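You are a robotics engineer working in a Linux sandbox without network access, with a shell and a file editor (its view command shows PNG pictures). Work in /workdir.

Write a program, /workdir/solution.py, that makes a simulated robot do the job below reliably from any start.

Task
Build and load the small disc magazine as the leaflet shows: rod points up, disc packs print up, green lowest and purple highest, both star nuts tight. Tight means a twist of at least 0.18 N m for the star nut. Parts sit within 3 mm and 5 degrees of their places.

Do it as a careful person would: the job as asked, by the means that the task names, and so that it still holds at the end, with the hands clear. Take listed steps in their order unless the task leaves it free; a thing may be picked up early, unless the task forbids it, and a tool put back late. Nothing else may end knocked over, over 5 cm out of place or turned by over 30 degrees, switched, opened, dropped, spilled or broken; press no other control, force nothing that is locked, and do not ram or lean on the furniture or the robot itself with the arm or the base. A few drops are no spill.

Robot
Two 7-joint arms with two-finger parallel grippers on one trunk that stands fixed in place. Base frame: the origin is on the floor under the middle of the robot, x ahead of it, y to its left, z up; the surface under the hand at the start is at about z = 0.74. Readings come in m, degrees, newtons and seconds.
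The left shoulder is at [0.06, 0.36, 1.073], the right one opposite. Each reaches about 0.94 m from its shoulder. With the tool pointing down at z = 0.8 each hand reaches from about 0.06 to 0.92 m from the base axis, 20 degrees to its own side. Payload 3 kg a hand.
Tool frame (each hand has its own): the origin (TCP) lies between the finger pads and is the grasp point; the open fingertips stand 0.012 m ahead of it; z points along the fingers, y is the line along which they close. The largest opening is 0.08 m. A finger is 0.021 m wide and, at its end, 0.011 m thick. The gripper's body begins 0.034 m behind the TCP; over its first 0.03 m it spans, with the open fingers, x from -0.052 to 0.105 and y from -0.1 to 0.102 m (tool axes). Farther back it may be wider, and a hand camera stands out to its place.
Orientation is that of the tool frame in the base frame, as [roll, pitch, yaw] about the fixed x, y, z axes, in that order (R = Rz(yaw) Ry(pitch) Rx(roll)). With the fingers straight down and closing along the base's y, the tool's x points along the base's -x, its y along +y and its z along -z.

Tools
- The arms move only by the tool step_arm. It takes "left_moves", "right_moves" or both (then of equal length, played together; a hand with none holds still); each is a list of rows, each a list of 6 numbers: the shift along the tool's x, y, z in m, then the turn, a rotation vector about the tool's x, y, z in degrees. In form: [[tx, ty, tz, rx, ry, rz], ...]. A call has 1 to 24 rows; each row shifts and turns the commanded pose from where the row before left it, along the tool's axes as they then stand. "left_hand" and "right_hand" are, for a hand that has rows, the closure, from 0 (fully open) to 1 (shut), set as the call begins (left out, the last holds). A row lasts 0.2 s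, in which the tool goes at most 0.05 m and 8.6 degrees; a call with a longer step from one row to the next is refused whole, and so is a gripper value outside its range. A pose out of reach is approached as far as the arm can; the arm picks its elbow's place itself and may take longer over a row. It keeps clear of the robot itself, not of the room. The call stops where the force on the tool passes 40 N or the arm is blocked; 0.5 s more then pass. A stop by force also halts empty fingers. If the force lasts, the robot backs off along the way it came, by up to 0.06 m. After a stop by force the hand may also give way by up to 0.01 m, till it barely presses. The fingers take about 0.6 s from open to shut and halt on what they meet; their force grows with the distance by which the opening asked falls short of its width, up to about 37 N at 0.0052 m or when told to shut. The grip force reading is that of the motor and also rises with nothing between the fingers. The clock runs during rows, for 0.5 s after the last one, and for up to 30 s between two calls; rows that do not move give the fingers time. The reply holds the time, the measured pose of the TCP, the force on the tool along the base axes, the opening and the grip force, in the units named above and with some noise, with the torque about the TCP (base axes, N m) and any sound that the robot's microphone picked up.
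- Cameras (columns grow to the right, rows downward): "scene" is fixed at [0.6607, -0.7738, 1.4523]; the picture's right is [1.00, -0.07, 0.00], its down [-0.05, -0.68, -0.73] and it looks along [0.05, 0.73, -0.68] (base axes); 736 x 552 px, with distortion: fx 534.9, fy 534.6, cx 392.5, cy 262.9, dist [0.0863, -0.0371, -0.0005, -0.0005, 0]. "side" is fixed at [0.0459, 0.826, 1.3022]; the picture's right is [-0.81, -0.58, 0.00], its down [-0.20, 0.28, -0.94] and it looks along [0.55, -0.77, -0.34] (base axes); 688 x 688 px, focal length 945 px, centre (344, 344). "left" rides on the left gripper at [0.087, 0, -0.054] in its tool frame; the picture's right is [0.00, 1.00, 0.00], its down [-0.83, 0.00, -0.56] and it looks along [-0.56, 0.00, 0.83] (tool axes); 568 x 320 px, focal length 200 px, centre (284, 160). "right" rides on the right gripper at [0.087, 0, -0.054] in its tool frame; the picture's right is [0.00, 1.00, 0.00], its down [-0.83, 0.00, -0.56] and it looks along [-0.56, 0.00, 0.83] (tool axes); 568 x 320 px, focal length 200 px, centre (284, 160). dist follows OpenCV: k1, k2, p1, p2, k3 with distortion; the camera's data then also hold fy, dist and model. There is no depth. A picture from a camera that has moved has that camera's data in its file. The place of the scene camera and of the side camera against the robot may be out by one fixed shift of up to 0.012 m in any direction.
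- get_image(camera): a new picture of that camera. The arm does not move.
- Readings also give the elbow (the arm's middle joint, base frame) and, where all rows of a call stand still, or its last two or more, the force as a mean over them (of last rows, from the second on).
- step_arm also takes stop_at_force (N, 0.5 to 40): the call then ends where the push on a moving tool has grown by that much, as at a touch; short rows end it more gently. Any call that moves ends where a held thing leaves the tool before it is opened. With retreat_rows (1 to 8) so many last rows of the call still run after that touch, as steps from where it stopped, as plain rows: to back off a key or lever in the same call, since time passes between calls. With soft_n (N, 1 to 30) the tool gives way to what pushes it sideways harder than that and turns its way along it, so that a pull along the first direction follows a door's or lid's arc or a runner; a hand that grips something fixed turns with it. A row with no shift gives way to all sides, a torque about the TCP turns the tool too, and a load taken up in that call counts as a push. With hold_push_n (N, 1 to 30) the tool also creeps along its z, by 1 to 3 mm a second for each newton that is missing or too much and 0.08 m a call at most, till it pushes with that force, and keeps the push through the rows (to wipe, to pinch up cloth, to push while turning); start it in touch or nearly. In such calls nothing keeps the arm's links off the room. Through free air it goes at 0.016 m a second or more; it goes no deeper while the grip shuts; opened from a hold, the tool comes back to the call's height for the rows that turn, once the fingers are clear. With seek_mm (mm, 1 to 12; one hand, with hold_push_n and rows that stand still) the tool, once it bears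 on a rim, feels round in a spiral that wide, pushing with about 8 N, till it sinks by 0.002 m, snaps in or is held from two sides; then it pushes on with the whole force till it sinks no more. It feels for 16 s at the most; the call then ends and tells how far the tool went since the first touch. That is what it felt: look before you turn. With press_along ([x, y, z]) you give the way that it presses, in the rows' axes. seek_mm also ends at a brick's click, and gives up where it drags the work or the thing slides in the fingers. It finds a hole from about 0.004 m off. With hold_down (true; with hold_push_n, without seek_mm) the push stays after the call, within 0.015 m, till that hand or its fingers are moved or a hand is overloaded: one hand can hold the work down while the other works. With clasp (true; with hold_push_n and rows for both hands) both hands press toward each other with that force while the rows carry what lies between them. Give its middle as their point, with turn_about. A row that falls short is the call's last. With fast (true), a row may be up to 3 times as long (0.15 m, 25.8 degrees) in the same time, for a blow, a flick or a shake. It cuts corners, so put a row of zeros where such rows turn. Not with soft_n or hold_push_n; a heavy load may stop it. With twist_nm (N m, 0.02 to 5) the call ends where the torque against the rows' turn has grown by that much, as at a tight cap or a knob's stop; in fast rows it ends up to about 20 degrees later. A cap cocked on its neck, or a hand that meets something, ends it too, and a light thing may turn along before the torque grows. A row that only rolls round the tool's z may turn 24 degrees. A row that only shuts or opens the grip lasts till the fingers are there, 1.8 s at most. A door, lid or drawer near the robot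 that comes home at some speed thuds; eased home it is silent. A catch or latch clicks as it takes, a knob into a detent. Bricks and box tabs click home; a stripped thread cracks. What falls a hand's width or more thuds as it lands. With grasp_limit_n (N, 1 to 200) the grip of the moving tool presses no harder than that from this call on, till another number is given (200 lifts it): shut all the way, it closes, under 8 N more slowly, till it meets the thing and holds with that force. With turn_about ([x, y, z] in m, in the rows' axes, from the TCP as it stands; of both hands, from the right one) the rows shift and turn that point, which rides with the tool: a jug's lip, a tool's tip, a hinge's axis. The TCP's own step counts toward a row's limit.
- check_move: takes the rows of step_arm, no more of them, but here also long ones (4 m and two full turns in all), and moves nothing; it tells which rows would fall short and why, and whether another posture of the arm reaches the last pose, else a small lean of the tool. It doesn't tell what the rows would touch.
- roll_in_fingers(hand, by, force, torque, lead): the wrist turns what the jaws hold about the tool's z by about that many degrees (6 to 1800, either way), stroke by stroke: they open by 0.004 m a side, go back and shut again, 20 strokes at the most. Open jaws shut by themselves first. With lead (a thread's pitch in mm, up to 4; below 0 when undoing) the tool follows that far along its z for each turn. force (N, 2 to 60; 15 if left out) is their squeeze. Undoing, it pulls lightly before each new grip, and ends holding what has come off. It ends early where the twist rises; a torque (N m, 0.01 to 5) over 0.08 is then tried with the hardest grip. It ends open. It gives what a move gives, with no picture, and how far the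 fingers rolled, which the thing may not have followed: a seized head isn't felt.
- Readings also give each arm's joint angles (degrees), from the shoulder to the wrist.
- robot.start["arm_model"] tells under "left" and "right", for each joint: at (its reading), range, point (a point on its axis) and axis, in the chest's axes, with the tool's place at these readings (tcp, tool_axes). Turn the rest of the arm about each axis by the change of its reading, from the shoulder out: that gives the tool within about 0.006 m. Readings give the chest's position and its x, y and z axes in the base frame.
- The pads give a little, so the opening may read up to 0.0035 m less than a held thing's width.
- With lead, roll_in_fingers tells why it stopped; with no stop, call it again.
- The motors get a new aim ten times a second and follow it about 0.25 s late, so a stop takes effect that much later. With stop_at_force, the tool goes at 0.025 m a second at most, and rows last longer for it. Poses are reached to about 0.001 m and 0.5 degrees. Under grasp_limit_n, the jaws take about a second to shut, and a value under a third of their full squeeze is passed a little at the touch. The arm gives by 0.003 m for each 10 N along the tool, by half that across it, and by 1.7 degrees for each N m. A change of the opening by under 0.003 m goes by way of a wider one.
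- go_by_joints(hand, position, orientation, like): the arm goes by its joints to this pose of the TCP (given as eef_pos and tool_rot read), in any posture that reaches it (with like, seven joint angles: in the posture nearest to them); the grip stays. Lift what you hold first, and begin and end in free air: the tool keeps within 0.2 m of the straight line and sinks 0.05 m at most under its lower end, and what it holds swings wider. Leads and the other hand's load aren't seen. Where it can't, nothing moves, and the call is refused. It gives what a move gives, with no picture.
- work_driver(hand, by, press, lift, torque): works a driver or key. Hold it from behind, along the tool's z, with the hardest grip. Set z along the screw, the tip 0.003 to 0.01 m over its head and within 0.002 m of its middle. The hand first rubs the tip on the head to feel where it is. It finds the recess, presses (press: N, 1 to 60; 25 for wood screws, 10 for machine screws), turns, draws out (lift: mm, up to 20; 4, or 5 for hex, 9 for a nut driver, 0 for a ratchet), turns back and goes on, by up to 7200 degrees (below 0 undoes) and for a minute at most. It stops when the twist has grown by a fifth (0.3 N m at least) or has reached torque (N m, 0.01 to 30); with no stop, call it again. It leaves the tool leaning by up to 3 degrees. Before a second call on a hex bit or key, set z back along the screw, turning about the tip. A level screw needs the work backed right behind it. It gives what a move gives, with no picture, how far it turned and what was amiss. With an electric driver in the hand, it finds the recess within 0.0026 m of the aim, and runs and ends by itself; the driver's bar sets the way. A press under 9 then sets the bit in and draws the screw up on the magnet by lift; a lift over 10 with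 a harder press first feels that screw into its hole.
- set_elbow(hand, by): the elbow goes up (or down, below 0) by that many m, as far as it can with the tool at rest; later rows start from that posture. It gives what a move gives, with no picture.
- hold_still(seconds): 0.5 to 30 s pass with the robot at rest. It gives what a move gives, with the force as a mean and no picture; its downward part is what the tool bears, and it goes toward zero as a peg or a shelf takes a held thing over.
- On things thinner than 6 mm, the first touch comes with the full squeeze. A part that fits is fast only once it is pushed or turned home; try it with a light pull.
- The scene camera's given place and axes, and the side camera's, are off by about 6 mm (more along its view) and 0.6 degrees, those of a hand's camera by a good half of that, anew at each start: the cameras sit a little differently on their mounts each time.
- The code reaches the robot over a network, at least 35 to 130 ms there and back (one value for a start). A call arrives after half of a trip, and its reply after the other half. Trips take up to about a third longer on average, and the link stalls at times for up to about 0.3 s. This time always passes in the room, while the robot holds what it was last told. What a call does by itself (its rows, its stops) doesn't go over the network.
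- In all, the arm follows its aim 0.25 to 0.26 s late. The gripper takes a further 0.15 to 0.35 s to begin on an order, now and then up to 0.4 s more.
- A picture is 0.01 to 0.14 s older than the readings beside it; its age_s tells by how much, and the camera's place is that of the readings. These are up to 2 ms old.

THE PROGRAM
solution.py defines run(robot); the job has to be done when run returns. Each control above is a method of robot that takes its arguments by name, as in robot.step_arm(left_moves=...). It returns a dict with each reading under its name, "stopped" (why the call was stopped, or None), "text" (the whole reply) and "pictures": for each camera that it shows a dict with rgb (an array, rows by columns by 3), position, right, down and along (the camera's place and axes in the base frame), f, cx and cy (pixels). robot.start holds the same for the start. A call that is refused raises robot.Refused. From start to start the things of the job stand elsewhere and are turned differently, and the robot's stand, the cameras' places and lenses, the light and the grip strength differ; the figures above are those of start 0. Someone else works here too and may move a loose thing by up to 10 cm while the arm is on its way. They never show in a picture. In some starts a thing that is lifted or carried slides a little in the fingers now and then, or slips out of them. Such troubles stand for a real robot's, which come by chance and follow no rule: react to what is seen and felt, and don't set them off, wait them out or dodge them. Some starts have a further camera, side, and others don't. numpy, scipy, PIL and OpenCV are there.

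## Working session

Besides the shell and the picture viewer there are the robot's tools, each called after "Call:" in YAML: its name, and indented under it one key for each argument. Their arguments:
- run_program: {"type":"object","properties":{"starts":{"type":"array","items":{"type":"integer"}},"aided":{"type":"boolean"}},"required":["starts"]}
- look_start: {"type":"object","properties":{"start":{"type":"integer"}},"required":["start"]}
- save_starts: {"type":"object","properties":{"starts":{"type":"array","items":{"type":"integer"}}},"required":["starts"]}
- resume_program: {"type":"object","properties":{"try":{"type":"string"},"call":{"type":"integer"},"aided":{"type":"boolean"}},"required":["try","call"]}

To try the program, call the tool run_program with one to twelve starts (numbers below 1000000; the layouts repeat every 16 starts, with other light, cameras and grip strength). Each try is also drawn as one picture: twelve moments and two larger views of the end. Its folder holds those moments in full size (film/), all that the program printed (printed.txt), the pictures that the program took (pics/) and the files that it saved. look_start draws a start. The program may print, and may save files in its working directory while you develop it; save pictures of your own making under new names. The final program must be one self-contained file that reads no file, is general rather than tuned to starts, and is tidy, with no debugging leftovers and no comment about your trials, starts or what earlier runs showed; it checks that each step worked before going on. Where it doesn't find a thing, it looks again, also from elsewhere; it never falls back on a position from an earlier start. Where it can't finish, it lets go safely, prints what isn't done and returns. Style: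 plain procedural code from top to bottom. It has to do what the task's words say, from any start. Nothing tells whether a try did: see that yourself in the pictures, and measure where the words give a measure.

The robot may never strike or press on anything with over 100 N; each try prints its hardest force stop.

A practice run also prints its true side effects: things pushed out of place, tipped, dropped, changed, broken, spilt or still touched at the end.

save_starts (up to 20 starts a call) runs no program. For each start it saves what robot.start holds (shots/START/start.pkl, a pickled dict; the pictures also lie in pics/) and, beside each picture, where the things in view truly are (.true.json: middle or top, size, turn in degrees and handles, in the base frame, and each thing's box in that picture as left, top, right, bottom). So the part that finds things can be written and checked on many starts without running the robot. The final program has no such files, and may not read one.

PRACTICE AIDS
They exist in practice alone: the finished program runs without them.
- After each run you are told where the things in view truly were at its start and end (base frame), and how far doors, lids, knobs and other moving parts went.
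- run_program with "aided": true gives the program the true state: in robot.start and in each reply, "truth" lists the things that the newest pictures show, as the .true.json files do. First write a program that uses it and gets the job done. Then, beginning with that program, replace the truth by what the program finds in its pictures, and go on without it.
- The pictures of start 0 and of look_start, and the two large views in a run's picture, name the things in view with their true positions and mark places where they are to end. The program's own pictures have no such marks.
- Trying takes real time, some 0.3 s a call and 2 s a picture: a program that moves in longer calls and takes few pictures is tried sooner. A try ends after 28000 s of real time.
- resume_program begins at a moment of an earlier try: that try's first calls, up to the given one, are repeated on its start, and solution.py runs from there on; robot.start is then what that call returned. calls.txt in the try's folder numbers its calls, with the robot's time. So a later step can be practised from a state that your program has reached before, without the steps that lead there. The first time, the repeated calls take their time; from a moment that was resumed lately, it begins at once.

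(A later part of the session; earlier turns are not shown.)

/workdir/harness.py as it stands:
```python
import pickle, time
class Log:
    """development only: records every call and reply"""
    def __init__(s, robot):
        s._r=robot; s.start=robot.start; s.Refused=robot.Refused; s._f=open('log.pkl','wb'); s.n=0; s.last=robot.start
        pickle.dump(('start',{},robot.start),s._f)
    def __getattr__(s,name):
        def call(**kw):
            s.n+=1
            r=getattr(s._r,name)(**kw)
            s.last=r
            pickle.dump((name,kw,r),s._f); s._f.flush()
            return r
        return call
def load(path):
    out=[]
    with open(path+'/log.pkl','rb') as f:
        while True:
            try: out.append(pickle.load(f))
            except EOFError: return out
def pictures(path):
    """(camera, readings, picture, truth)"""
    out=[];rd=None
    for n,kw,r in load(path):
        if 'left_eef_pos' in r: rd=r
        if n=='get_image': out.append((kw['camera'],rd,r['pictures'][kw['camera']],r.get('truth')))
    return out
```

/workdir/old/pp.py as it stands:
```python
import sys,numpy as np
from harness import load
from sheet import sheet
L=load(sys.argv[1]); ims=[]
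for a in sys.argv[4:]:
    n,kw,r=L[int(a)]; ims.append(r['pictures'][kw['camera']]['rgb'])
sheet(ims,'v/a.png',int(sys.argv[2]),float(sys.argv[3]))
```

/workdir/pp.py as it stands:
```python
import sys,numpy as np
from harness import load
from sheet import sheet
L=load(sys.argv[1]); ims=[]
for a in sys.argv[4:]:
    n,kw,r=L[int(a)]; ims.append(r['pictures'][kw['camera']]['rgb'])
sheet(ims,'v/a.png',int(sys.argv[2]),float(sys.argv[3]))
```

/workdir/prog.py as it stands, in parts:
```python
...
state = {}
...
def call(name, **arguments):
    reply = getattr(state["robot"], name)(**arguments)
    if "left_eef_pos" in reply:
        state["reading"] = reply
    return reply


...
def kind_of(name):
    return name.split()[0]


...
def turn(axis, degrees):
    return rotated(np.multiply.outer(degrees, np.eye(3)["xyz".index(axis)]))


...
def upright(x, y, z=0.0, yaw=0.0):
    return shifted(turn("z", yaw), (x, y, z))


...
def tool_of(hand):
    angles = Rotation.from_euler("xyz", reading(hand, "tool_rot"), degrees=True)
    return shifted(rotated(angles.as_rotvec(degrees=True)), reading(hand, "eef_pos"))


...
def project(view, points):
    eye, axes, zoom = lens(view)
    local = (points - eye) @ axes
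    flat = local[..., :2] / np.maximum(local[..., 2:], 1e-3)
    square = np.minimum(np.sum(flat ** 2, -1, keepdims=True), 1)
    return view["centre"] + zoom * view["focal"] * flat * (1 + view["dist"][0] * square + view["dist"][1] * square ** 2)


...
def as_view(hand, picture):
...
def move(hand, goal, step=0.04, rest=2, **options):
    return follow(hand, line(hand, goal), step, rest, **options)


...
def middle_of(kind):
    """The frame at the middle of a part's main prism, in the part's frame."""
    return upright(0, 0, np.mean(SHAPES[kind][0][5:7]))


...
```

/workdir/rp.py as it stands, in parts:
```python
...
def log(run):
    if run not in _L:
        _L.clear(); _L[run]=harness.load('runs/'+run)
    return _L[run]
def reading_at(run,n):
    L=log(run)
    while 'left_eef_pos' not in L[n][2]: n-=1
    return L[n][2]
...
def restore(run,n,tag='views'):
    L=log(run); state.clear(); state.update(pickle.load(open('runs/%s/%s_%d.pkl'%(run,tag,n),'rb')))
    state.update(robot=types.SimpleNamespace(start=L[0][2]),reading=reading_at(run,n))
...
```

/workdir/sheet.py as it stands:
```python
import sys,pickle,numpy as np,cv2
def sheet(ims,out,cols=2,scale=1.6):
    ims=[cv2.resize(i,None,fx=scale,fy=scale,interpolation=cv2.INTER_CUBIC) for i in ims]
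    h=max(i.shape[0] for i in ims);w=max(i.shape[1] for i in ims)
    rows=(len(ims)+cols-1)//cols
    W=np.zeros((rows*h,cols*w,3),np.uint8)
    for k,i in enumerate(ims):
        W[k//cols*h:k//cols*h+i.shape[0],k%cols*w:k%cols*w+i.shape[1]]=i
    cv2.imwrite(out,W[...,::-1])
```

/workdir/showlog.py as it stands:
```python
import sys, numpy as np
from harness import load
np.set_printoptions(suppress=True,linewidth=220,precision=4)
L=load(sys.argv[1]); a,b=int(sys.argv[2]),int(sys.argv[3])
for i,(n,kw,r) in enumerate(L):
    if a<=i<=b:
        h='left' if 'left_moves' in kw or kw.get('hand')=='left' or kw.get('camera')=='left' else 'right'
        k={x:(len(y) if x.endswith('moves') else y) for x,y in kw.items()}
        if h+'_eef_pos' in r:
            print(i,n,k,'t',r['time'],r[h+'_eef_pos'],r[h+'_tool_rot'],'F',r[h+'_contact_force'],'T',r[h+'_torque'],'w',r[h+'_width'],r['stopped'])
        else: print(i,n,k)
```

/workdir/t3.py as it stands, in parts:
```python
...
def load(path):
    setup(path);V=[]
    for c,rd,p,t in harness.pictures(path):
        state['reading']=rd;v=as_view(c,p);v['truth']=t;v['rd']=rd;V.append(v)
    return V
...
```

```bash
cd /workdir && python showlog.py runs/020_start57 326 349 | cut -c1-260; python showlog.py runs/020_start56 340 347 | cut -c1-260;  python showlog.py runs/020_start56 383 391 | cut -c1-260; python showlog.py runs/020_start54 162 168 | cut -c1-260; python showlog.py runs/020_start62 335 341 | cut -c1-260
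```

```text
326 step_arm {'right_moves': 3, 'stop_at_force': 8} t 644.1 [0.7492, 0.101, 0.8745] [180.0, 14.9, -142.9] F [0.4, -0.2, -0.6] T [0.0, 0.0, 0.0] w 0.0183 None
327 step_arm {'right_moves': 3, 'stop_at_force': 8} t 645.3 [0.7492, 0.101, 0.8756] [180.0, 14.9, -142.9] F [-0.1, -0.2, 0.2] T [-0.01, 0.01, 0.0] w 0.0183 None
328 step_arm {'right_moves': 8, 'stop_at_force': 5} t 647.5 [0.7489, 0.1005, 0.8392] [180.0, 14.9, -142.9] F [0.0, -0.9, 0.7] T [0.03, 0.0, 0.03] w 0.0183 None
329 step_arm {'right_moves': 3, 'stop_at_force': 8} t 648.7 [0.7488, 0.1008, 0.8415] [180.0, 14.9, -142.9] F [0.4, -0.2, -0.7] T [-0.02, 0.01, -0.01] w 0.0183 None
330 step_arm {'right_moves': 3, 'stop_at_force': 8} t 649.9 [0.7486, 0.1008, 0.8403] [180.0, 14.9, -142.9] F [0.6, 0.2, -0.1] T [-0.02, 0.01, -0.01] w 0.0183 None
331 step_arm {'right_moves': 1, 'right_hand': 1.0} t 651.1 [0.7486, 0.1009, 0.8404] [180.0, 14.9, -142.9] F [0.8, 0.4, -0.2] T [-0.02, -0.01, 0.0] w 0.0091 None
332 step_arm {'right_moves': 3} t 652.4 [0.7472, 0.1002, 0.8602] [180.0, 14.9, -142.9] F [0.4, 0.0, -1.2] T [-0.01, -0.03, 0.01] w 0.0091 None
333 step_arm {'right_moves': 1} t 653.3 [0.7469, 0.1007, 0.877] [180.0, 14.9, -142.9] F [-0.1, 0.1, -0.5] T [0.01, 0.04, 0.02] w 0.0091 None
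334 step_arm {'right_moves': 17} t 657.3 [0.7124, -0.1028, 0.9689] [179.9, 15.0, -135.2] F [0.0, 0.3, -0.9] T [0.0, 0.0, 0.01] w 0.0088 None
335 step_arm {'right_moves': 7} t 659.3 [0.7145, -0.1045, 0.8732] [180.0, 15.2, -135.2] F [-0.9, -1.6, 7.6] T [0.06, 0.02, 0.03] w 0.0089 None
336 step_arm {'right_moves': 3, 'stop_at_force': 8} t 660.5 [0.7156, -0.1076, 0.8734] [-179.8, 15.4, -135.3] F [0.2, -1.1, 2.8] T [0.0, -0.02, 0.03] w 0.0087 stopped in row 2 (right hand): the force on the tool changed by as much as was asked; the commanded po
337 step_arm {'right_moves': 13, 'stop_at_force': 5} t 661.6 [0.7159, -0.1063, 0.8735] [-179.9, 15.3, -135.3] F [-0.1, -0.8, 1.9] T [0.03, 0.01, 0.02] w 0.0087 stopped in row 3 (right hand): the force on the tool changed by as much as was asked; the commanded 
338 step_arm {'right_moves': 4} t 663.0 [0.7151, -0.1057, 0.8628] [179.9, 15.3, -135.3] F [-1.1, 1.1, -1.0] T [0.03, 0.06, -0.03] w 0.0087 None
339 step_arm {'right_moves': 3, 'stop_at_force': 8} t 664.2 [0.7113, -0.1047, 0.8618] [-180.0, 15.3, -135.3] F [-0.1, -0.1, -0.1] T [0.02, -0.02, 0.0] w 0.0086 None
340 step_arm {'right_moves': 3, 'stop_at_force': 8} t 665.4 [0.7115, -0.1047, 0.8625] [-179.9, 15.3, -135.3] F [-0.1, -1.1, 0.6] T [0.0, 0.02, 0.0] w 0.0086 None
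341 step_arm {'right_moves': 3, 'stop_at_force': 8} t 666.6 [0.7105, -0.1049, 0.8623] [-179.9, 15.3, -135.3] F [-0.5, 0.1, 0.5] T [0.0, -0.01, -0.01] w 0.0086 None
342 step_arm {'right_moves': 3, 'stop_at_force': 8} t 667.8 [0.7105, -0.1048, 0.8632] [-179.9, 15.3, -135.3] F [1.0, 0.3, -0.2] T [-0.01, 0.0, 0.01] w 0.0086 None
343 step_arm {'right_moves': 3, 'stop_at_force': 8} t 669.0 [0.7105, -0.1048, 0.8632] [-179.9, 15.3, -135.3] F [-0.2, 0.6, -1.0] T [0.02, 0.01, -0.03] w 0.0086 None
344 step_arm {'right_moves': 9, 'stop_at_force': 5} t 671.4 [0.7103, -0.1049, 0.8379] [180.0, 15.3, -135.3] F [-1.9, -0.5, 1.8] T [0.08, 0.07, 0.05] w 0.0085 None
345 step_arm {'right_moves': 1, 'right_hand': 0.7749999999999999} t 672.5 [0.7103, -0.105, 0.8375] [-179.7, 15.2, -135.2] F [1.2, -0.3, 1.9] T [-0.15, -0.03, -0.01] w 0.0183 None
346 step_arm {'right_moves': 3} t 673.7 [0.7109, -0.1056, 0.8574] [-180.0, 15.3, -135.3] F [-0.8, -0.5, 0.7] T [-0.01, -0.01, 0.03] w 0.0183 None
347 step_arm {'right_moves': 3} t 674.9 [0.7095, -0.1039, 0.9297] [-180.0, 15.3, -135.3] F [-0.4, -0.6, -0.5] T [-0.04, -0.01, -0.01] w 0.0183 None
348 get_image {'camera': 'right'}
349 step_arm {'right_moves': 15, 'right_hand': 0.0} t 678.6 [0.713, -0.1038, 0.9192] [-180.0, 0.5, 141.5] F [-0.3, 0.3, -0.4] T [0.03, 0.0, -0.03] w 0.0799 None
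340 step_arm {'left_moves': 3, 'stop_at_force': 8} t 580.9 [0.7494, -0.0534, 0.8615] [180.0, -15.1, 25.1] F [-0.6, 1.2, -0.7] T [-0.03, 0.05, -0.02] w 0.0088 None
341 step_arm {'left_moves': 3, 'stop_at_force': 8} t 582.1 [0.749, -0.0542, 0.8612] [-179.9, -15.3, 25.1] F [0.2, 0.3, -0.7] T [0.03, -0.03, -0.03] w 0.0088 None
342 step_arm {'left_moves': 9, 'stop_at_force': 5} t 583.7 [0.7482, -0.055, 0.8548] [180.0, -15.2, 25.1] F [-0.5, -0.1, 0.5] T [-0.03, -0.01, -0.02] w 0.0088 stopped in row 5 (left hand): the force on the tool changed by as much as was asked; the commanded pos
343 step_arm {'left_moves': 3} t 584.9 [0.7477, -0.0557, 0.8612] [-179.9, -15.3, 25.1] F [0.5, 0.1, -0.8] T [0.07, -0.06, 0.03] w 0.0088 None
344 step_arm {'left_moves': 3} t 586.2 [0.7486, -0.0556, 0.8818] [180.0, -15.2, 25.1] F [0.7, -0.2, -0.4] T [0.03, 0.0, 0.0] w 0.0088 None
345 step_arm {'left_moves': 1} t 587.0 [0.7484, -0.0559, 0.9044] [-179.9, -15.1, 25.1] F [0.6, 1.1, -1.6] T [-0.04, 0.02, 0.05] w 0.0088 None
346 step_arm {'left_moves': 24} t 591.8 [0.6642, 0.2017, 0.8698] [-179.8, -9.7, 92.3] F [1.0, 1.6, 1.0] T [-0.09, 0.01, 0.02] w 0.0 stopped in row 22 (left hand): the held thing left the tool; the commanded pose is now the measured one
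347 step_arm {'left_moves': 3} t 593.0 [0.6634, 0.2, 0.8902] [-179.8, -9.7, 92.2] F [-0.2, -0.5, 0.5] T [0.02, -0.03, 0.0] w 0.0 None
383 step_arm {'left_moves': 3, 'stop_at_force': 8} t 710.2 [0.6947, 0.177, 0.7885] [179.3, 0.1, 86.5] F [-0.4, -0.5, -0.7] T [0.0, -0.01, 0.01] w 0.0182 None
384 step_arm {'left_moves': 8, 'stop_at_force': 5} t 712.4 [0.6938, 0.1779, 0.7528] [178.9, 0.0, 86.1] F [-0.3, -1.6, -0.6] T [0.0, 0.0, -0.01] w 0.0182 None
385 step_arm {'left_moves': 3, 'stop_at_force': 8} t 713.5 [0.6947, 0.1777, 0.7524] [178.9, 0.0, 86.1] F [0.5, 0.1, -0.6] T [0.03, 0.0, 0.0] w 0.0183 None
386 step_arm {'left_moves': 1, 'left_hand': 1.0} t 714.7 [0.6947, 0.1777, 0.7524] [178.9, 0.0, 86.1] F [-0.1, 0.0, 0.8] T [0.01, 0.01, 0.0] w 0.0086 None
387 step_arm {'left_moves': 3} t 716.0 [0.6955, 0.1771, 0.7737] [178.9, 0.0, 86.1] F [0.1, 0.2, -1.0] T [-0.03, 0.01, 0.01] w 0.0089 None
388 step_arm {'left_moves': 1} t 716.9 [0.6951, 0.1774, 0.7899] [179.0, 0.0, 86.1] F [-0.1, -0.4, -0.6] T [0.02, -0.03, 0.01] w 0.0089 None
389 step_arm {'left_moves': 17} t 720.9 [0.6395, 0.0019, 0.9997] [-179.9, 44.8, 90.1] F [-0.1, 0.1, -0.5] T [0.01, 0.0, 0.0] w 0.0001 None
390 step_arm {'left_moves': 17} t 721.9 [0.6337, 0.0186, 1.0025] [-177.2, 43.2, 94.5] F [0.8, 0.0, 1.7] T [0.05, -0.03, 0.0] w 0.0001 stopped in row 2 (left hand): the held thing left the tool; the commanded pose is now the measured one
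391 step_arm {'left_moves': 17} t 725.9 [0.5018, 0.4193, 1.05] [179.9, 0.1, -180.0] F [0.2, -0.6, 0.2] T [0.05, 0.04, 0.01] w 0.0001 None
162 step_arm {'left_moves': 3, 'stop_at_force': 8} t 413.3 [0.718, 0.3284, 0.7883] [179.8, 0.2, 130.4] F [-0.2, 0.0, -0.4] T [-0.02, 0.03, -0.01] w 0.0345 None
163 step_arm {'left_moves': 7, 'stop_at_force': 5} t 415.2 [0.7178, 0.3278, 0.7535] [179.9, 0.2, 129.9] F [0.0, 0.4, 0.0] T [-0.02, 0.0, -0.01] w 0.0345 None
164 step_arm {'left_moves': 1, 'left_hand': 1.0} t 416.4 [0.7178, 0.3278, 0.7535] [179.9, 0.2, 129.9] F [0.3, -0.1, 0.1] T [-0.02, -0.01, 0.01] w 0.0245 None
165 step_arm {'left_moves': 3} t 417.6 [0.717, 0.3272, 0.7734] [179.9, 0.2, 129.9] F [-0.2, -0.9, -0.5] T [-0.01, 0.0, 0.0] w 0.0245 None
166 step_arm {'left_moves': 1} t 418.4 [0.7175, 0.3283, 0.7891] [-180.0, 0.1, 130.0] F [-0.5, -0.2, 0.1] T [0.0, 0.0, -0.01] w 0.0259 None
167 step_arm {'left_moves': 23} t 419.6 [0.7102, 0.2945, 0.796] [-177.5, 3.5, 125.9] F [0.0, -0.6, 1.1] T [0.0, -0.05, 0.0] w 0.0 stopped in row 4 (left hand): the held thing left the tool; the commanded pose is now the measured one
168 step_arm {'left_moves': 3} t 420.7 [0.7097, 0.2945, 0.8153] [-177.5, 3.5, 125.9] F [-0.7, -0.2, 0.2] T [0.0, 0.0, 0.03] w 0.0 None
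335 step_arm {'left_moves': 3, 'stop_at_force': 8} t 678.8 [0.6895, 0.3924, 0.8181] [-179.9, 0.2, 112.6] F [-0.3, 0.2, -0.5] T [-0.03, 0.02, -0.02] w 0.0186 None
336 step_arm {'left_moves': 3, 'stop_at_force': 8} t 680.0 [0.69, 0.392, 0.8171] [-179.9, 0.2, 112.6] F [0.2, -0.4, 0.6] T [0.0, 0.03, -0.01] w 0.0186 None
337 step_arm {'left_moves': 1, 'left_hand': 1.0} t 681.2 [0.6901, 0.3919, 0.8171] [-180.0, 0.2, 112.6] F [0.2, -0.3, 0.4] T [0.01, -0.02, -0.01] w 0.0094 None
338 step_arm {'left_moves': 3} t 682.6 [0.6896, 0.3917, 0.837] [-179.9, 0.2, 112.6] F [0.4, 0.2, -0.6] T [0.03, -0.01, -0.03] w 0.0094 None
339 step_arm {'left_moves': 1} t 683.6 [0.6895, 0.3904, 0.8533] [-180.0, 0.2, 112.6] F [0.0, 0.2, 0.3] T [0.0, -0.02, 0.01] w 0.0094 None
340 step_arm {'left_moves': 24} t 687.5 [0.6561, 0.1196, 0.9541] [-167.5, 61.2, 104.0] F [0.6, 0.2, -0.5] T [-0.05, 0.03, -0.03] w 0.0 stopped in row 17 (left hand): the held thing left the tool; the commanded pose is now the measured one
341 step_arm {'left_moves': 24, 'left_hand': 0.0} t 693.0 [0.6558, 0.1013, 0.9202] [179.9, -0.2, -143.0] F [-0.5, 0.4, 0.2] T [0.01, -0.01, -0.02] w 0.0801 None
```

```bash
cd /workdir && cat exp2.py | head -8; ls runs/020_start57 | head -40; sed -n '330,337p' runs/020_start57/calls.txt | cut -c1-150; cat > exp3.py <<'E'
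import numpy as np,pickle
def go(P,robot,mode,p):
    P.state.update(pickle.load(open(mode['state'],'rb'))); P.state.update(robot=robot,reading=robot.start,held=None)
    p(robot.start.keys())
    P.call('get_image',camera='right');P.call('get_image',camera='scene')
    T=P.tool_of('right')
    for yaw in (135,):
        P.move('left',P.upright(T[0,3]+0.03,T[1,3]+0.17,0.97)@P.turn('x',-50)@P.turn('z',-90+180)@P.DOWN@P.turn('z',0))
        r=P.call('get_image',camera='left');p(r.get('truth'))
E
python - <<'E'
import json
m=json.load(open('modes.json'));m['57']={'exp':'exp3','state':'/workdir/runs/020_start57/step_318.pkl'};json.dump(m,open('modes.json','w'))
E
```

```text
import numpy as np,dev
def go(P,robot,mode,p):
    P.state.update({"robot": robot, "reading": robot.start, "bases": {}, "fitted": {}, "missing": {}, "held": None,"in block": set(P.BLOCK_HOLES), "shifted": set(), "failed": []})
    P.find_everything()
    for name,lean in zip(('nut 1','green','plate','ring','nut 2','red','cylinder'),mode['leans']):
        F=P.state['things'][name];kind=P.kind_of(name);pts=P.carried(F,P.skin(kind));pr=P.obstacles([name]);mid=F[:3,3]
        hand='left' if mid[1]>0 else 'right';b=P.bearing(hand,mid)
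        tools=P.turn('z',b+np.arange(-40,41,10))@P.turn('y',-lean)@P.DOWN
calls.txt
dbg.txt
film
film.png
log.pkl
pics
printed.txt
solution.py
step_105.pkl
step_110.pkl
step_153.pkl
step_179.pkl
step_189.pkl
step_226.pkl
step_252.pkl
step_273.pkl
step_293.pkl
step_318.pkl
step_348.pkl
step_36.pkl
step_362.pkl
step_54.pkl
views_124.pkl
views_136.pkl
views_203.pkl
views_215.pkl
views_360.pkl
views_375.pkl
views_387.pkl
views_399.pkl
views_411.pkl
views_423.pkl
views_445.pkl
views_457.pkl
330 649.9 s step_arm
331 651.1 s step_arm
332 652.4 s step_arm
333 653.3 s step_arm
334 657.3 s step_arm
335 659.3 s step_arm
336 660.5 s step_arm
337 661.6 s step_arm
```

Call:
resume_program:
  try: "020_start57"
  call: 334
  aided: true

```text
start 57: the program ran to its end; ended at 659 s after 4 calls; force stops 0; side effects: loader rod1 is still touched; picture: runs/021_start57/film.png
truly, at the start (base frame, m): lift cylinder middle [0.693, 0.234, 0.764], turned 72.0 degrees; lift plate middle [0.594, -0.036, 0.747], turned 134.0 degrees; guide rod middle [0.763, 0.144, 0.801], turned -108.0 degrees; guide rod middle [0.749, 0.1, 0.801], turned -108.0 degrees; guide rod middle [0.735, 0.056, 0.801], turned -108.0 degrees; guide rod middle [0.721, 0.013, 0.801], turned -108.0 degrees; fine disc pack middle [0.675, -0.268, 0.747], turned -133.0 degrees; medium disc pack middle [0.801, -0.396, 0.747], turned -76.0 degrees; coarse disc pack middle [0.74, -0.529, 0.747], turned 22.0 degrees; ring plate middle [0.858, -0.166, 0.745], turned 118.0 degrees; star nut middle [0.892, -0.414, 0.749], turned 178.0 degrees; star nut middle [0.589, -0.543, 0.749], turned -34.0 degrees; rod block middle [0.742, 0.078, 0.754], turned -108.0 degrees
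truly, at the end (base frame, m): lift cylinder middle [0.73, -0.13, 0.772], turned 40.0 degrees; lift plate middle [0.569, -0.13, 0.747], turned 142.0 degrees; guide rod middle [0.763, 0.144, 0.801], turned -109.0 degrees; guide rod middle [0.713, -0.1, 0.931], turned -102.0 degrees; guide rod middle [0.734, 0.057, 0.801], turned -109.0 degrees; guide rod middle [0.805, -0.112, 0.759], turned -92.0 degrees; fine disc pack middle [0.675, -0.268, 0.747], turned -133.0 degrees; medium disc pack middle [0.801, -0.396, 0.747], turned -76.0 degrees; coarse disc pack middle [0.74, -0.529, 0.747], turned 22.0 degrees; ring plate middle [0.864, -0.213, 0.745], turned 115.0 degrees; star nut middle [0.612, -0.358, 0.749], turned -148.0 degrees; star nut middle [0.589, -0.543, 0.749], turned -34.0 degrees; rod block middle [0.741, 0.078, 0.754], turned -109.0 degrees; leaflet middle [1.097, -0.125, 0.873], turned -90.0 degrees
dict_keys(['stopped', 'text', 'time', 'left_eef_pos', 'left_tool_rot', 'left_contact_force', 'left_mean force', 'left_torque', 'left_width', 'left_gra
[{'name': 'lift cylinder', 'centre': [0.73, -0.13, 0.772], 'size': [0.026, 0.026, 0.049], 'yaw': 40.0, 'tilt': 0, 'foot_top_z': [0.748, 0.797]}, {'nam
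```

```bash
cd /workdir && python pp.py runs/021_start57 2 1.3 1 2 4; python showlog.py runs/021_start57 0 4 | cut -c1-200; cat runs/021_start57/dbg.txt | cut -c1-1500
```

```text
0 start {} t 653.3 [0.7086, -0.1042, 0.9745] [179.9, 14.8, -135.1] F [-0.8, -0.1, -1.2] T [-0.01, -0.03, -0.03] w 0.0095 None
1 get_image {'camera': 'right'}
2 get_image {'camera': 'scene'}
3 step_arm {'left_moves': 20} t 658.7 [0.7372, 0.0666, 0.971] [179.9, -49.8, -90.0] F [0.2, -0.1, -0.1] T [-0.02, 0.03, 0.02] w 0.0341 None
4 get_image {'camera': 'left'}
[0] dict_keys(['stopped', 'text', 'time', 'left_eef_pos', 'left_tool_rot', 'left_contact_force', 'left_mean force', 'left_torque', 'left_width', 'left_grasp_force', 'left_joint angles', 'left_elbow', 'right_eef_pos', 'right_tool_rot', 'right_contact_force', 'right_mean force', 'right_torque', 'right_width', 'right_grasp_force', 'right_joint angles', 'right_elbow', "right joints allow a turn about the tool's z of", 'chest position', 'chest axes', 'truth', 'pictures', 'arm_model'])
[4] [{'name': 'lift cylinder', 'centre': [0.73, -0.13, 0.772], 'size': [0.026, 0.026, 0.049], 'yaw': 40.0, 'tilt': 0, 'foot_top_z': [0.748, 0.797]}, {'name': 'lift plate', 'centre': [0.569, -0.13, 0.747], 'size': [0.05, 0.05, 0.014], 'yaw': 142.0, 'tilt': 0, 'foot_top_z': [0.74, 0.754]}, {'name': 'guide rod', 'centre': [0.763, 0.144, 0.801], 'size': [0.01, 0.01, 0.106], 'yaw': -109.0, 'tilt': 0, 'foot_top_z': [0.748, 0.854]}, {'name': 'guide rod', 'centre': [0.713, -0.1, 0.931], 'size': [0.01, 0.01, 0.106], 'yaw': -102.0, 'tilt': 2, 'foot_top_z': [0.877, 0.984]}, {'name': 'guide rod', 'centre': [0.734, 0.057, 0.801], 'size': [0.01, 0.01, 0.106], 'yaw': -109.0, 'tilt': 0, 'foot_top_z': [0.748, 0.854]}, {'name': 'guide rod', 'centre': [0.805, -0.112, 0.759], 'size':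 [0.01, 0.01, 0.106], 'yaw': -92.0, 'tilt': 108, 'foot_top_z': [0.736, 0.783]}, {'name': 'fine disc pack', 'centre': [0.675, -0.268, 0.747], 'size': [0.05, 0.05, 0.015], 'yaw': -133.0, 'tilt': 0, 'foot_top_z': [0.74, 0.755]}, {'name': 'medium disc pack', 'centre': [0.801, -0.396, 0.747], 'size': [0.05, 0.05, 0.015], 'yaw': -76.0, 'tilt': 0, 'foot_top_z': [0.74, 0.755]}, {'name': 'coarse disc pack', 'centre': [0.74, -0.529, 0.747], 'size': [0.05, 0.05, 0.015], 'yaw': 22.0, 'tilt': 0, 'foot_top_z': [0.74, 0.755]}, {'name': 'ring plate', 'centre': [0.864, -0.213, 0.745], 'size': [0.132, 0.058, 0.01], 'yaw': 115.0, 'tilt': 0, 'foot_top_z': [0.74, 0.75]}, {'name': 'star nut', 'centre': [0.612, -0.358, 0.749], 'size': [0.0
[4] DBG real time 9 cwd /workdir/runs/021_start57
```

View /workdir/v/a.png

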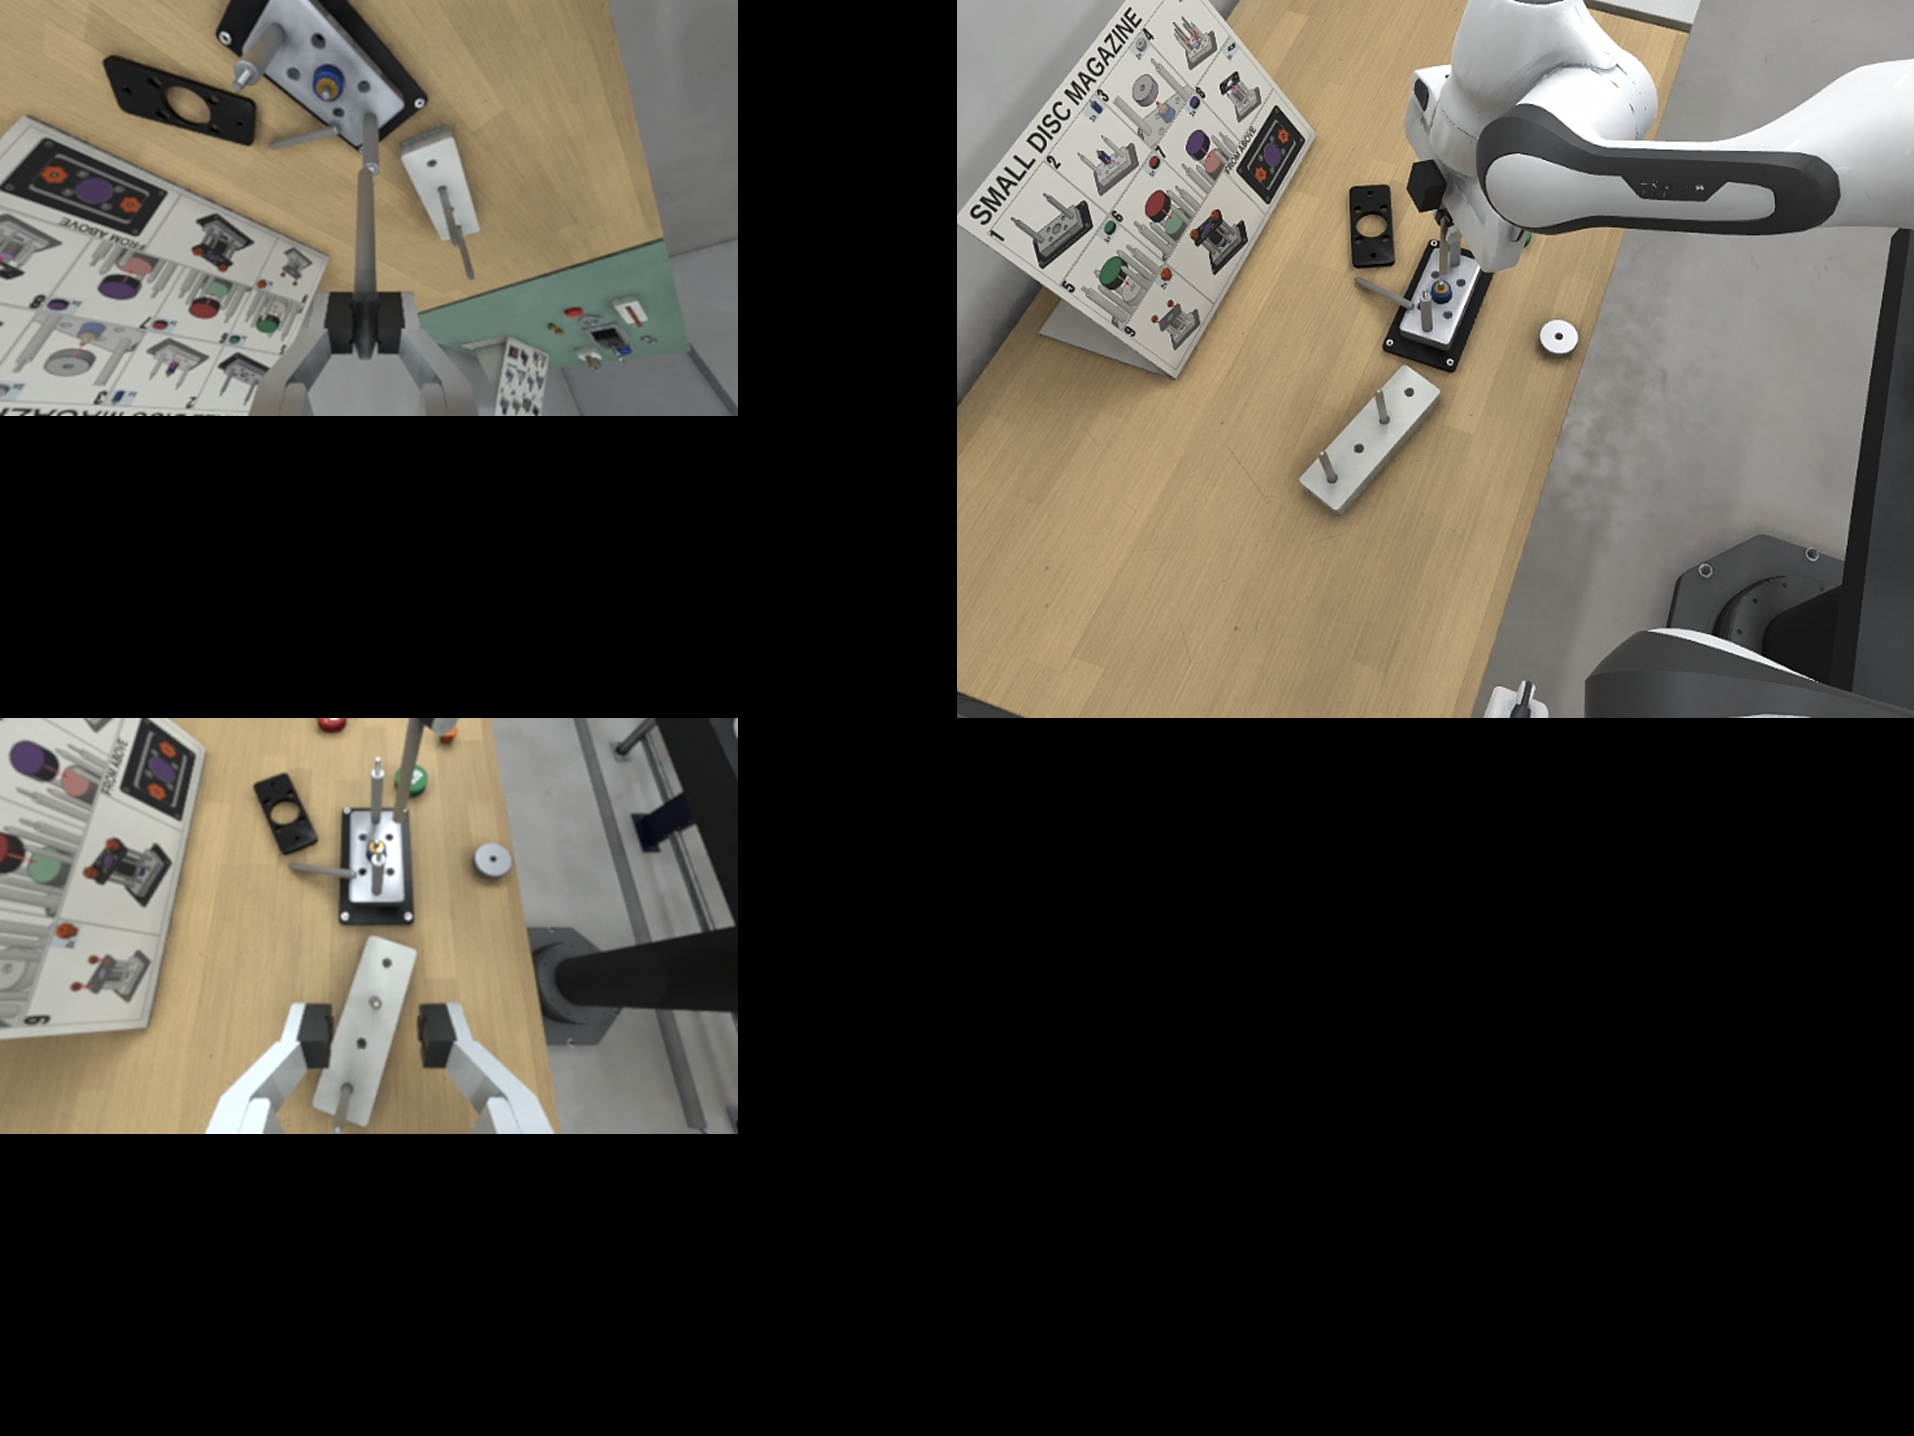

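```bash
cd /workdir && cat slides.py | head -40; cat lost.py | head -40; ls runs | tr '\n' ' '; du -sh runs; df -h /workdir | tail -1
```

```text
import sys,numpy as np
from harness import load
from scipy.spatial.transform import Rotation as R
np.set_printoptions(suppress=True,linewidth=200,precision=1)
def fr(rd,h): return np.array(rd[h+'_eef_pos']),R.from_euler('xyz',rd[h+'_tool_rot'],degrees=True).as_matrix()
for p in sys.argv[1:]:
    L=load(p); rd=None; ref={}; truth=None; out=[]
    for i,(n,kw,r) in enumerate(L):
        if 'left_eef_pos' in r: rd=r
        if n=='step_arm':
            for h in ('left','right'):
                if kw.get(h+'_hand')==1.0:
                    T,M=fr(rd,h); d,t=min([(np.linalg.norm(np.array(t['centre'])[:2]-T[:2]),t) for t in truth if 'block' not in t['name']],key=lambda x:x[0])
                    ref[h]=(t['name'],(np.array(t['centre'])-T)@M*1000,i)
                elif h+'_hand' in kw: ref.pop(h,None)
        if n=='get_image' and r.get('truth'):
            truth=r['truth']; h=kw['camera']
            if h in ref and rd[h+'_width']>0.003 and rd[h+'_grasp_force']>10:
                T,M=fr(rd,h)
                d,t=min([(np.linalg.norm(np.array(t['centre'])-T),t) for t in truth],key=lambda x:x[0])
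                loc=(np.array(t['centre'])-T)@M*1000-ref[h][1]; loc[1]=0
                if np.linalg.norm(loc)>1.7 or t['tilt']>1: out.append('%d %s %s t%s'%(i,t['name'][:8],loc,t.get('tilt')))
    print(p,' | '.join(out))
import sys,re,numpy as np
from harness import load
for p in sys.argv[1:]:
    L=load(p); m=re.search(r'\[(\d+)\] DBG LOST (\w+)',open(p+'/dbg.txt').read()); k=int(m.group(1)); print('==',p,m.group(2))
    for i in range(k-5,k+1):
        n,kw,r=L[i]
        h='left' if 'left_moves' in kw else 'right'
        if n=='step_arm': print(i,len(kw[h+'_moves']),h,r['time'],r[h+'_eef_pos'],'w',r[h+'_width'],(r['stopped'] or '')[:60],re.findall('heard.*',r['text']))
    key={'cylinder':'cylinder','rod':'guide rod','purple':'coarse'}[m.group(2)]
    print([(i,kw['camera']) for i,(n,kw,r) in enumerate(L) if i>k and n=='get_image'])
    tr=[t for n,kw,r in L[k:] if n=='get_image' for t in r['truth'] if key in t['name'] and (t['tilt']>3 or key!='guide rod')]
    print(tr[0] if tr else None, tr[-1] if tr else None)
002_start13 003_start0 004_start0 005_start0 006_start0 007_start0 008_start0 009_start0 010_start0 011_start0 012_start0 012_start1 012_start2 012_start3 012_start4 012_start5 012_start6 012_start7 013_start10 013_start11 013_start12 013_start13 013_start14 013_start15 013_start8 013_start9 014_start11 014_start18 014_start4 014_start9 015_start3 016_start3 017_start17 017_start21 017_start24 017_start25 018_start32 018_start34 018_start36 018_start38 018_start39 018_start41 018_start42 018_start43 018_start44 018_start45 018_start46 018_start47 019_start19 020_start48 020_start49 020_start50 020_start51 020_start52 020_start53 020_start54 020_start55 020_start56 020_start57 020_start60 020_start62 021_start57 2.4G	runs
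/dev/vda        252G  3.9G   78G   5% /
```

```bash
cd /workdir && cat > cases.py <<'E'
"""index of all logged searches: run, call, name, truth"""
from rp import *
import re,os,sys
NAME={'cylinder':'lift cylinder','plate':'lift plate','green':'fine disc pack','red':'medium disc pack','purple':'coarse disc pack','ring':'ring plate','nut':'star nut','block':'rod block','rod':'guide rod'}
os.makedirs('cases',exist_ok=True)
for d in sorted(glob.glob('runs/%s*'%sys.argv[1])):
    run=d[5:]
    for f in sorted(glob.glob(d+'/views_*.pkl'),key=lambda f:int(re.findall(r'\d+',f)[-1])):
        n=int(re.findall(r'\d+',f)[-1]); restore(run,n); name=list(state['missing'])[0]
        L=log(run); idx=[i for i in range(n+1) if L[i][0]=='get_image'][-6:]
        T=[t for i in idx for t in (L[i][2].get('truth') or []) if t['name']==NAME[kind_of(name)]]
        known=[(F@middle_of(kind_of(k)))[:3,3] for k,F in state['things'].items() if kind_of(k)==kind_of(name)]
        T=[t for t in T if all(norm(np.array(t['centre'])-k)>.012 for k in known)]
        st={k:v for k,v in state.items() if k not in('robot','reading')}
        start={k:v for k,v in L[0][2].items() if k!='pictures'}
        pickle.dump(dict(state=st,start=start,name=name,truth=T[-1] if T else None,shots=[(L[i][1]['camera'],{k:v for k,v in reading_at(run,i).items() if k!='pictures'},L[i][2]['pictures'][L[i][1]['camera']]) for i in idx]),open('cases/%s_%03d.pkl'%(run.replace('_start','_'),n),'wb'))
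        print(run,n,name,{k:T[-1][k] for k in('centre','yaw','tilt')} if T else None)
E
python cases.py 020 | grep -i "rod\|cyl"
```

```text
020_start49 70 cylinder {'centre': [0.73, 0.17, 0.772], 'yaw': 43.0, 'tilt': 0}
020_start49 105 cylinder {'centre': [0.73, 0.17, 0.772], 'yaw': 43.0, 'tilt': 0}
020_start49 258 rod 2 {'centre': [0.788, 0.393, 0.801], 'yaw': -87.0, 'tilt': 0}
020_start50 186 cylinder {'centre': [0.596, 0.273, 0.753], 'yaw': 61.0, 'tilt': 90}
020_start53 69 cylinder {'centre': [0.73, 0.07, 0.772], 'yaw': -154.0, 'tilt': 0}
020_start53 140 rod 1 {'centre': [0.817, 0.247, 0.801], 'yaw': -120.0, 'tilt': 0}
020_start54 56 cylinder {'centre': [0.779, 0.293, 0.764], 'yaw': 178.0, 'tilt': 0}
020_start54 68 cylinder {'centre': [0.779, 0.293, 0.764], 'yaw': 178.0, 'tilt': 0}
020_start54 101 cylinder {'centre': [0.718, 0.225, 0.753], 'yaw': -148.0, 'tilt': 90}
020_start54 113 cylinder {'centre': [0.718, 0.225, 0.753], 'yaw': -148.0, 'tilt': 90}
020_start54 181 cylinder {'centre': [0.723, 0.317, 0.753], 'yaw': -137.0, 'tilt': 90}
020_start55 126 rod 3 {'centre': [0.698, -0.095, 0.773], 'yaw': -96.0, 'tilt': 90}
020_start55 138 rod 3 {'centre': [0.698, -0.095, 0.773], 'yaw': -96.0, 'tilt': 90}
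020_start56 360 rod 3 {'centre': [0.693, 0.181, 0.745], 'yaw': -2.0, 'tilt': 90}
020_start56 376 rod 3 {'centre': [0.693, 0.181, 0.745], 'yaw': -2.0, 'tilt': 90}
020_start56 403 rod 3 {'centre': [0.633, -0.109, 0.745], 'yaw': 0.0, 'tilt': 90}
020_start56 415 rod 3 {'centre': [0.633, -0.109, 0.745], 'yaw': 0.0, 'tilt': 90}
020_start56 437 rod 3 {'centre': [0.633, -0.109, 0.745], 'yaw': 0.0, 'tilt': 90}
020_start57 360 rod 3 {'centre': [0.699, -0.055, 0.753], 'yaw': -68.0, 'tilt': 90}
020_start57 375 rod 3 {'centre': [0.699, -0.055, 0.753], 'yaw': -68.0, 'tilt': 90}
020_start57 387 rod 3 {'centre': [0.699, -0.055, 0.753], 'yaw': -68.0, 'tilt': 90}
020_start57 399 rod 3 {'centre': [0.699, -0.055, 0.753], 'yaw': -68.0, 'tilt': 90}
020_start57 411 rod 3 {'centre': [0.699, -0.055, 0.753], 'yaw': -68.0, 'tilt': 90}
020_start57 423 rod 3 {'centre': [0.699, -0.055, 0.753], 'yaw': -68.0, 'tilt': 90}
020_start57 445 rod 3 {'centre': [0.699, -0.055, 0.753], 'yaw': -68.0, 'tilt': 90}
020_start57 457 rod 3 {'centre': [0.699, -0.055, 0.753], 'yaw': -68.0, 'tilt': 90}
020_start60 66 cylinder {'centre': [0.735, -0.042, 0.781], 'yaw': -30.0, 'tilt': 90}
020_start62 170 rod 4 {'centre': [0.808, 0.331, 0.801], 'yaw': -76.0, 'tilt': 0}
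020_start62 353 rod 4 {'centre': [0.643, 0.226, 0.745], 'yaw': 2.0, 'tilt': 90}
020_start62 365 rod 4 {'centre': [0.643, 0.226, 0.745], 'yaw': 2.0, 'tilt': 90}
```

```bash
cd /workdir && cat >> rp.py <<'E'
def case(tag):
    c=pickle.load(open('cases/%s.pkl'%tag,'rb')); state.clear(); state.update(c['state']); state['robot']=types.SimpleNamespace(start=c['start'])
    V=[]
    for cam,rd,p in c['shots']:
        state['reading']=rd; v=as_view(cam,p); v['raw']=p['rgb']; V.append(v)
    return c['name'],c['truth'],V
def crops(views,centre,half=45,scale=3):
    ims=[]
    for v in views:
        c=project(v,np.array(centre)); im=cv2.getRectSubPix(np.uint8(v['raw']),(2*half,2*half),(float(round(c[0])),float(round(c[1]))))
        ims.append(cv2.resize(im,None,fx=scale,fy=scale,interpolation=cv2.INTER_CUBIC))
    return ims
E
cat > c2.py <<'E'
from rp import *
from sheet import sheet
ims=[]
for tag in ('020_56_360','020_56_415','020_55_126','020_57_360'):
    name,t,V=case(tag); ims+=crops(V,t['centre'],65,2.3)
sheet(ims,'v/a.png',6,1)
E
python c2.py
```

```text
(no output)
```

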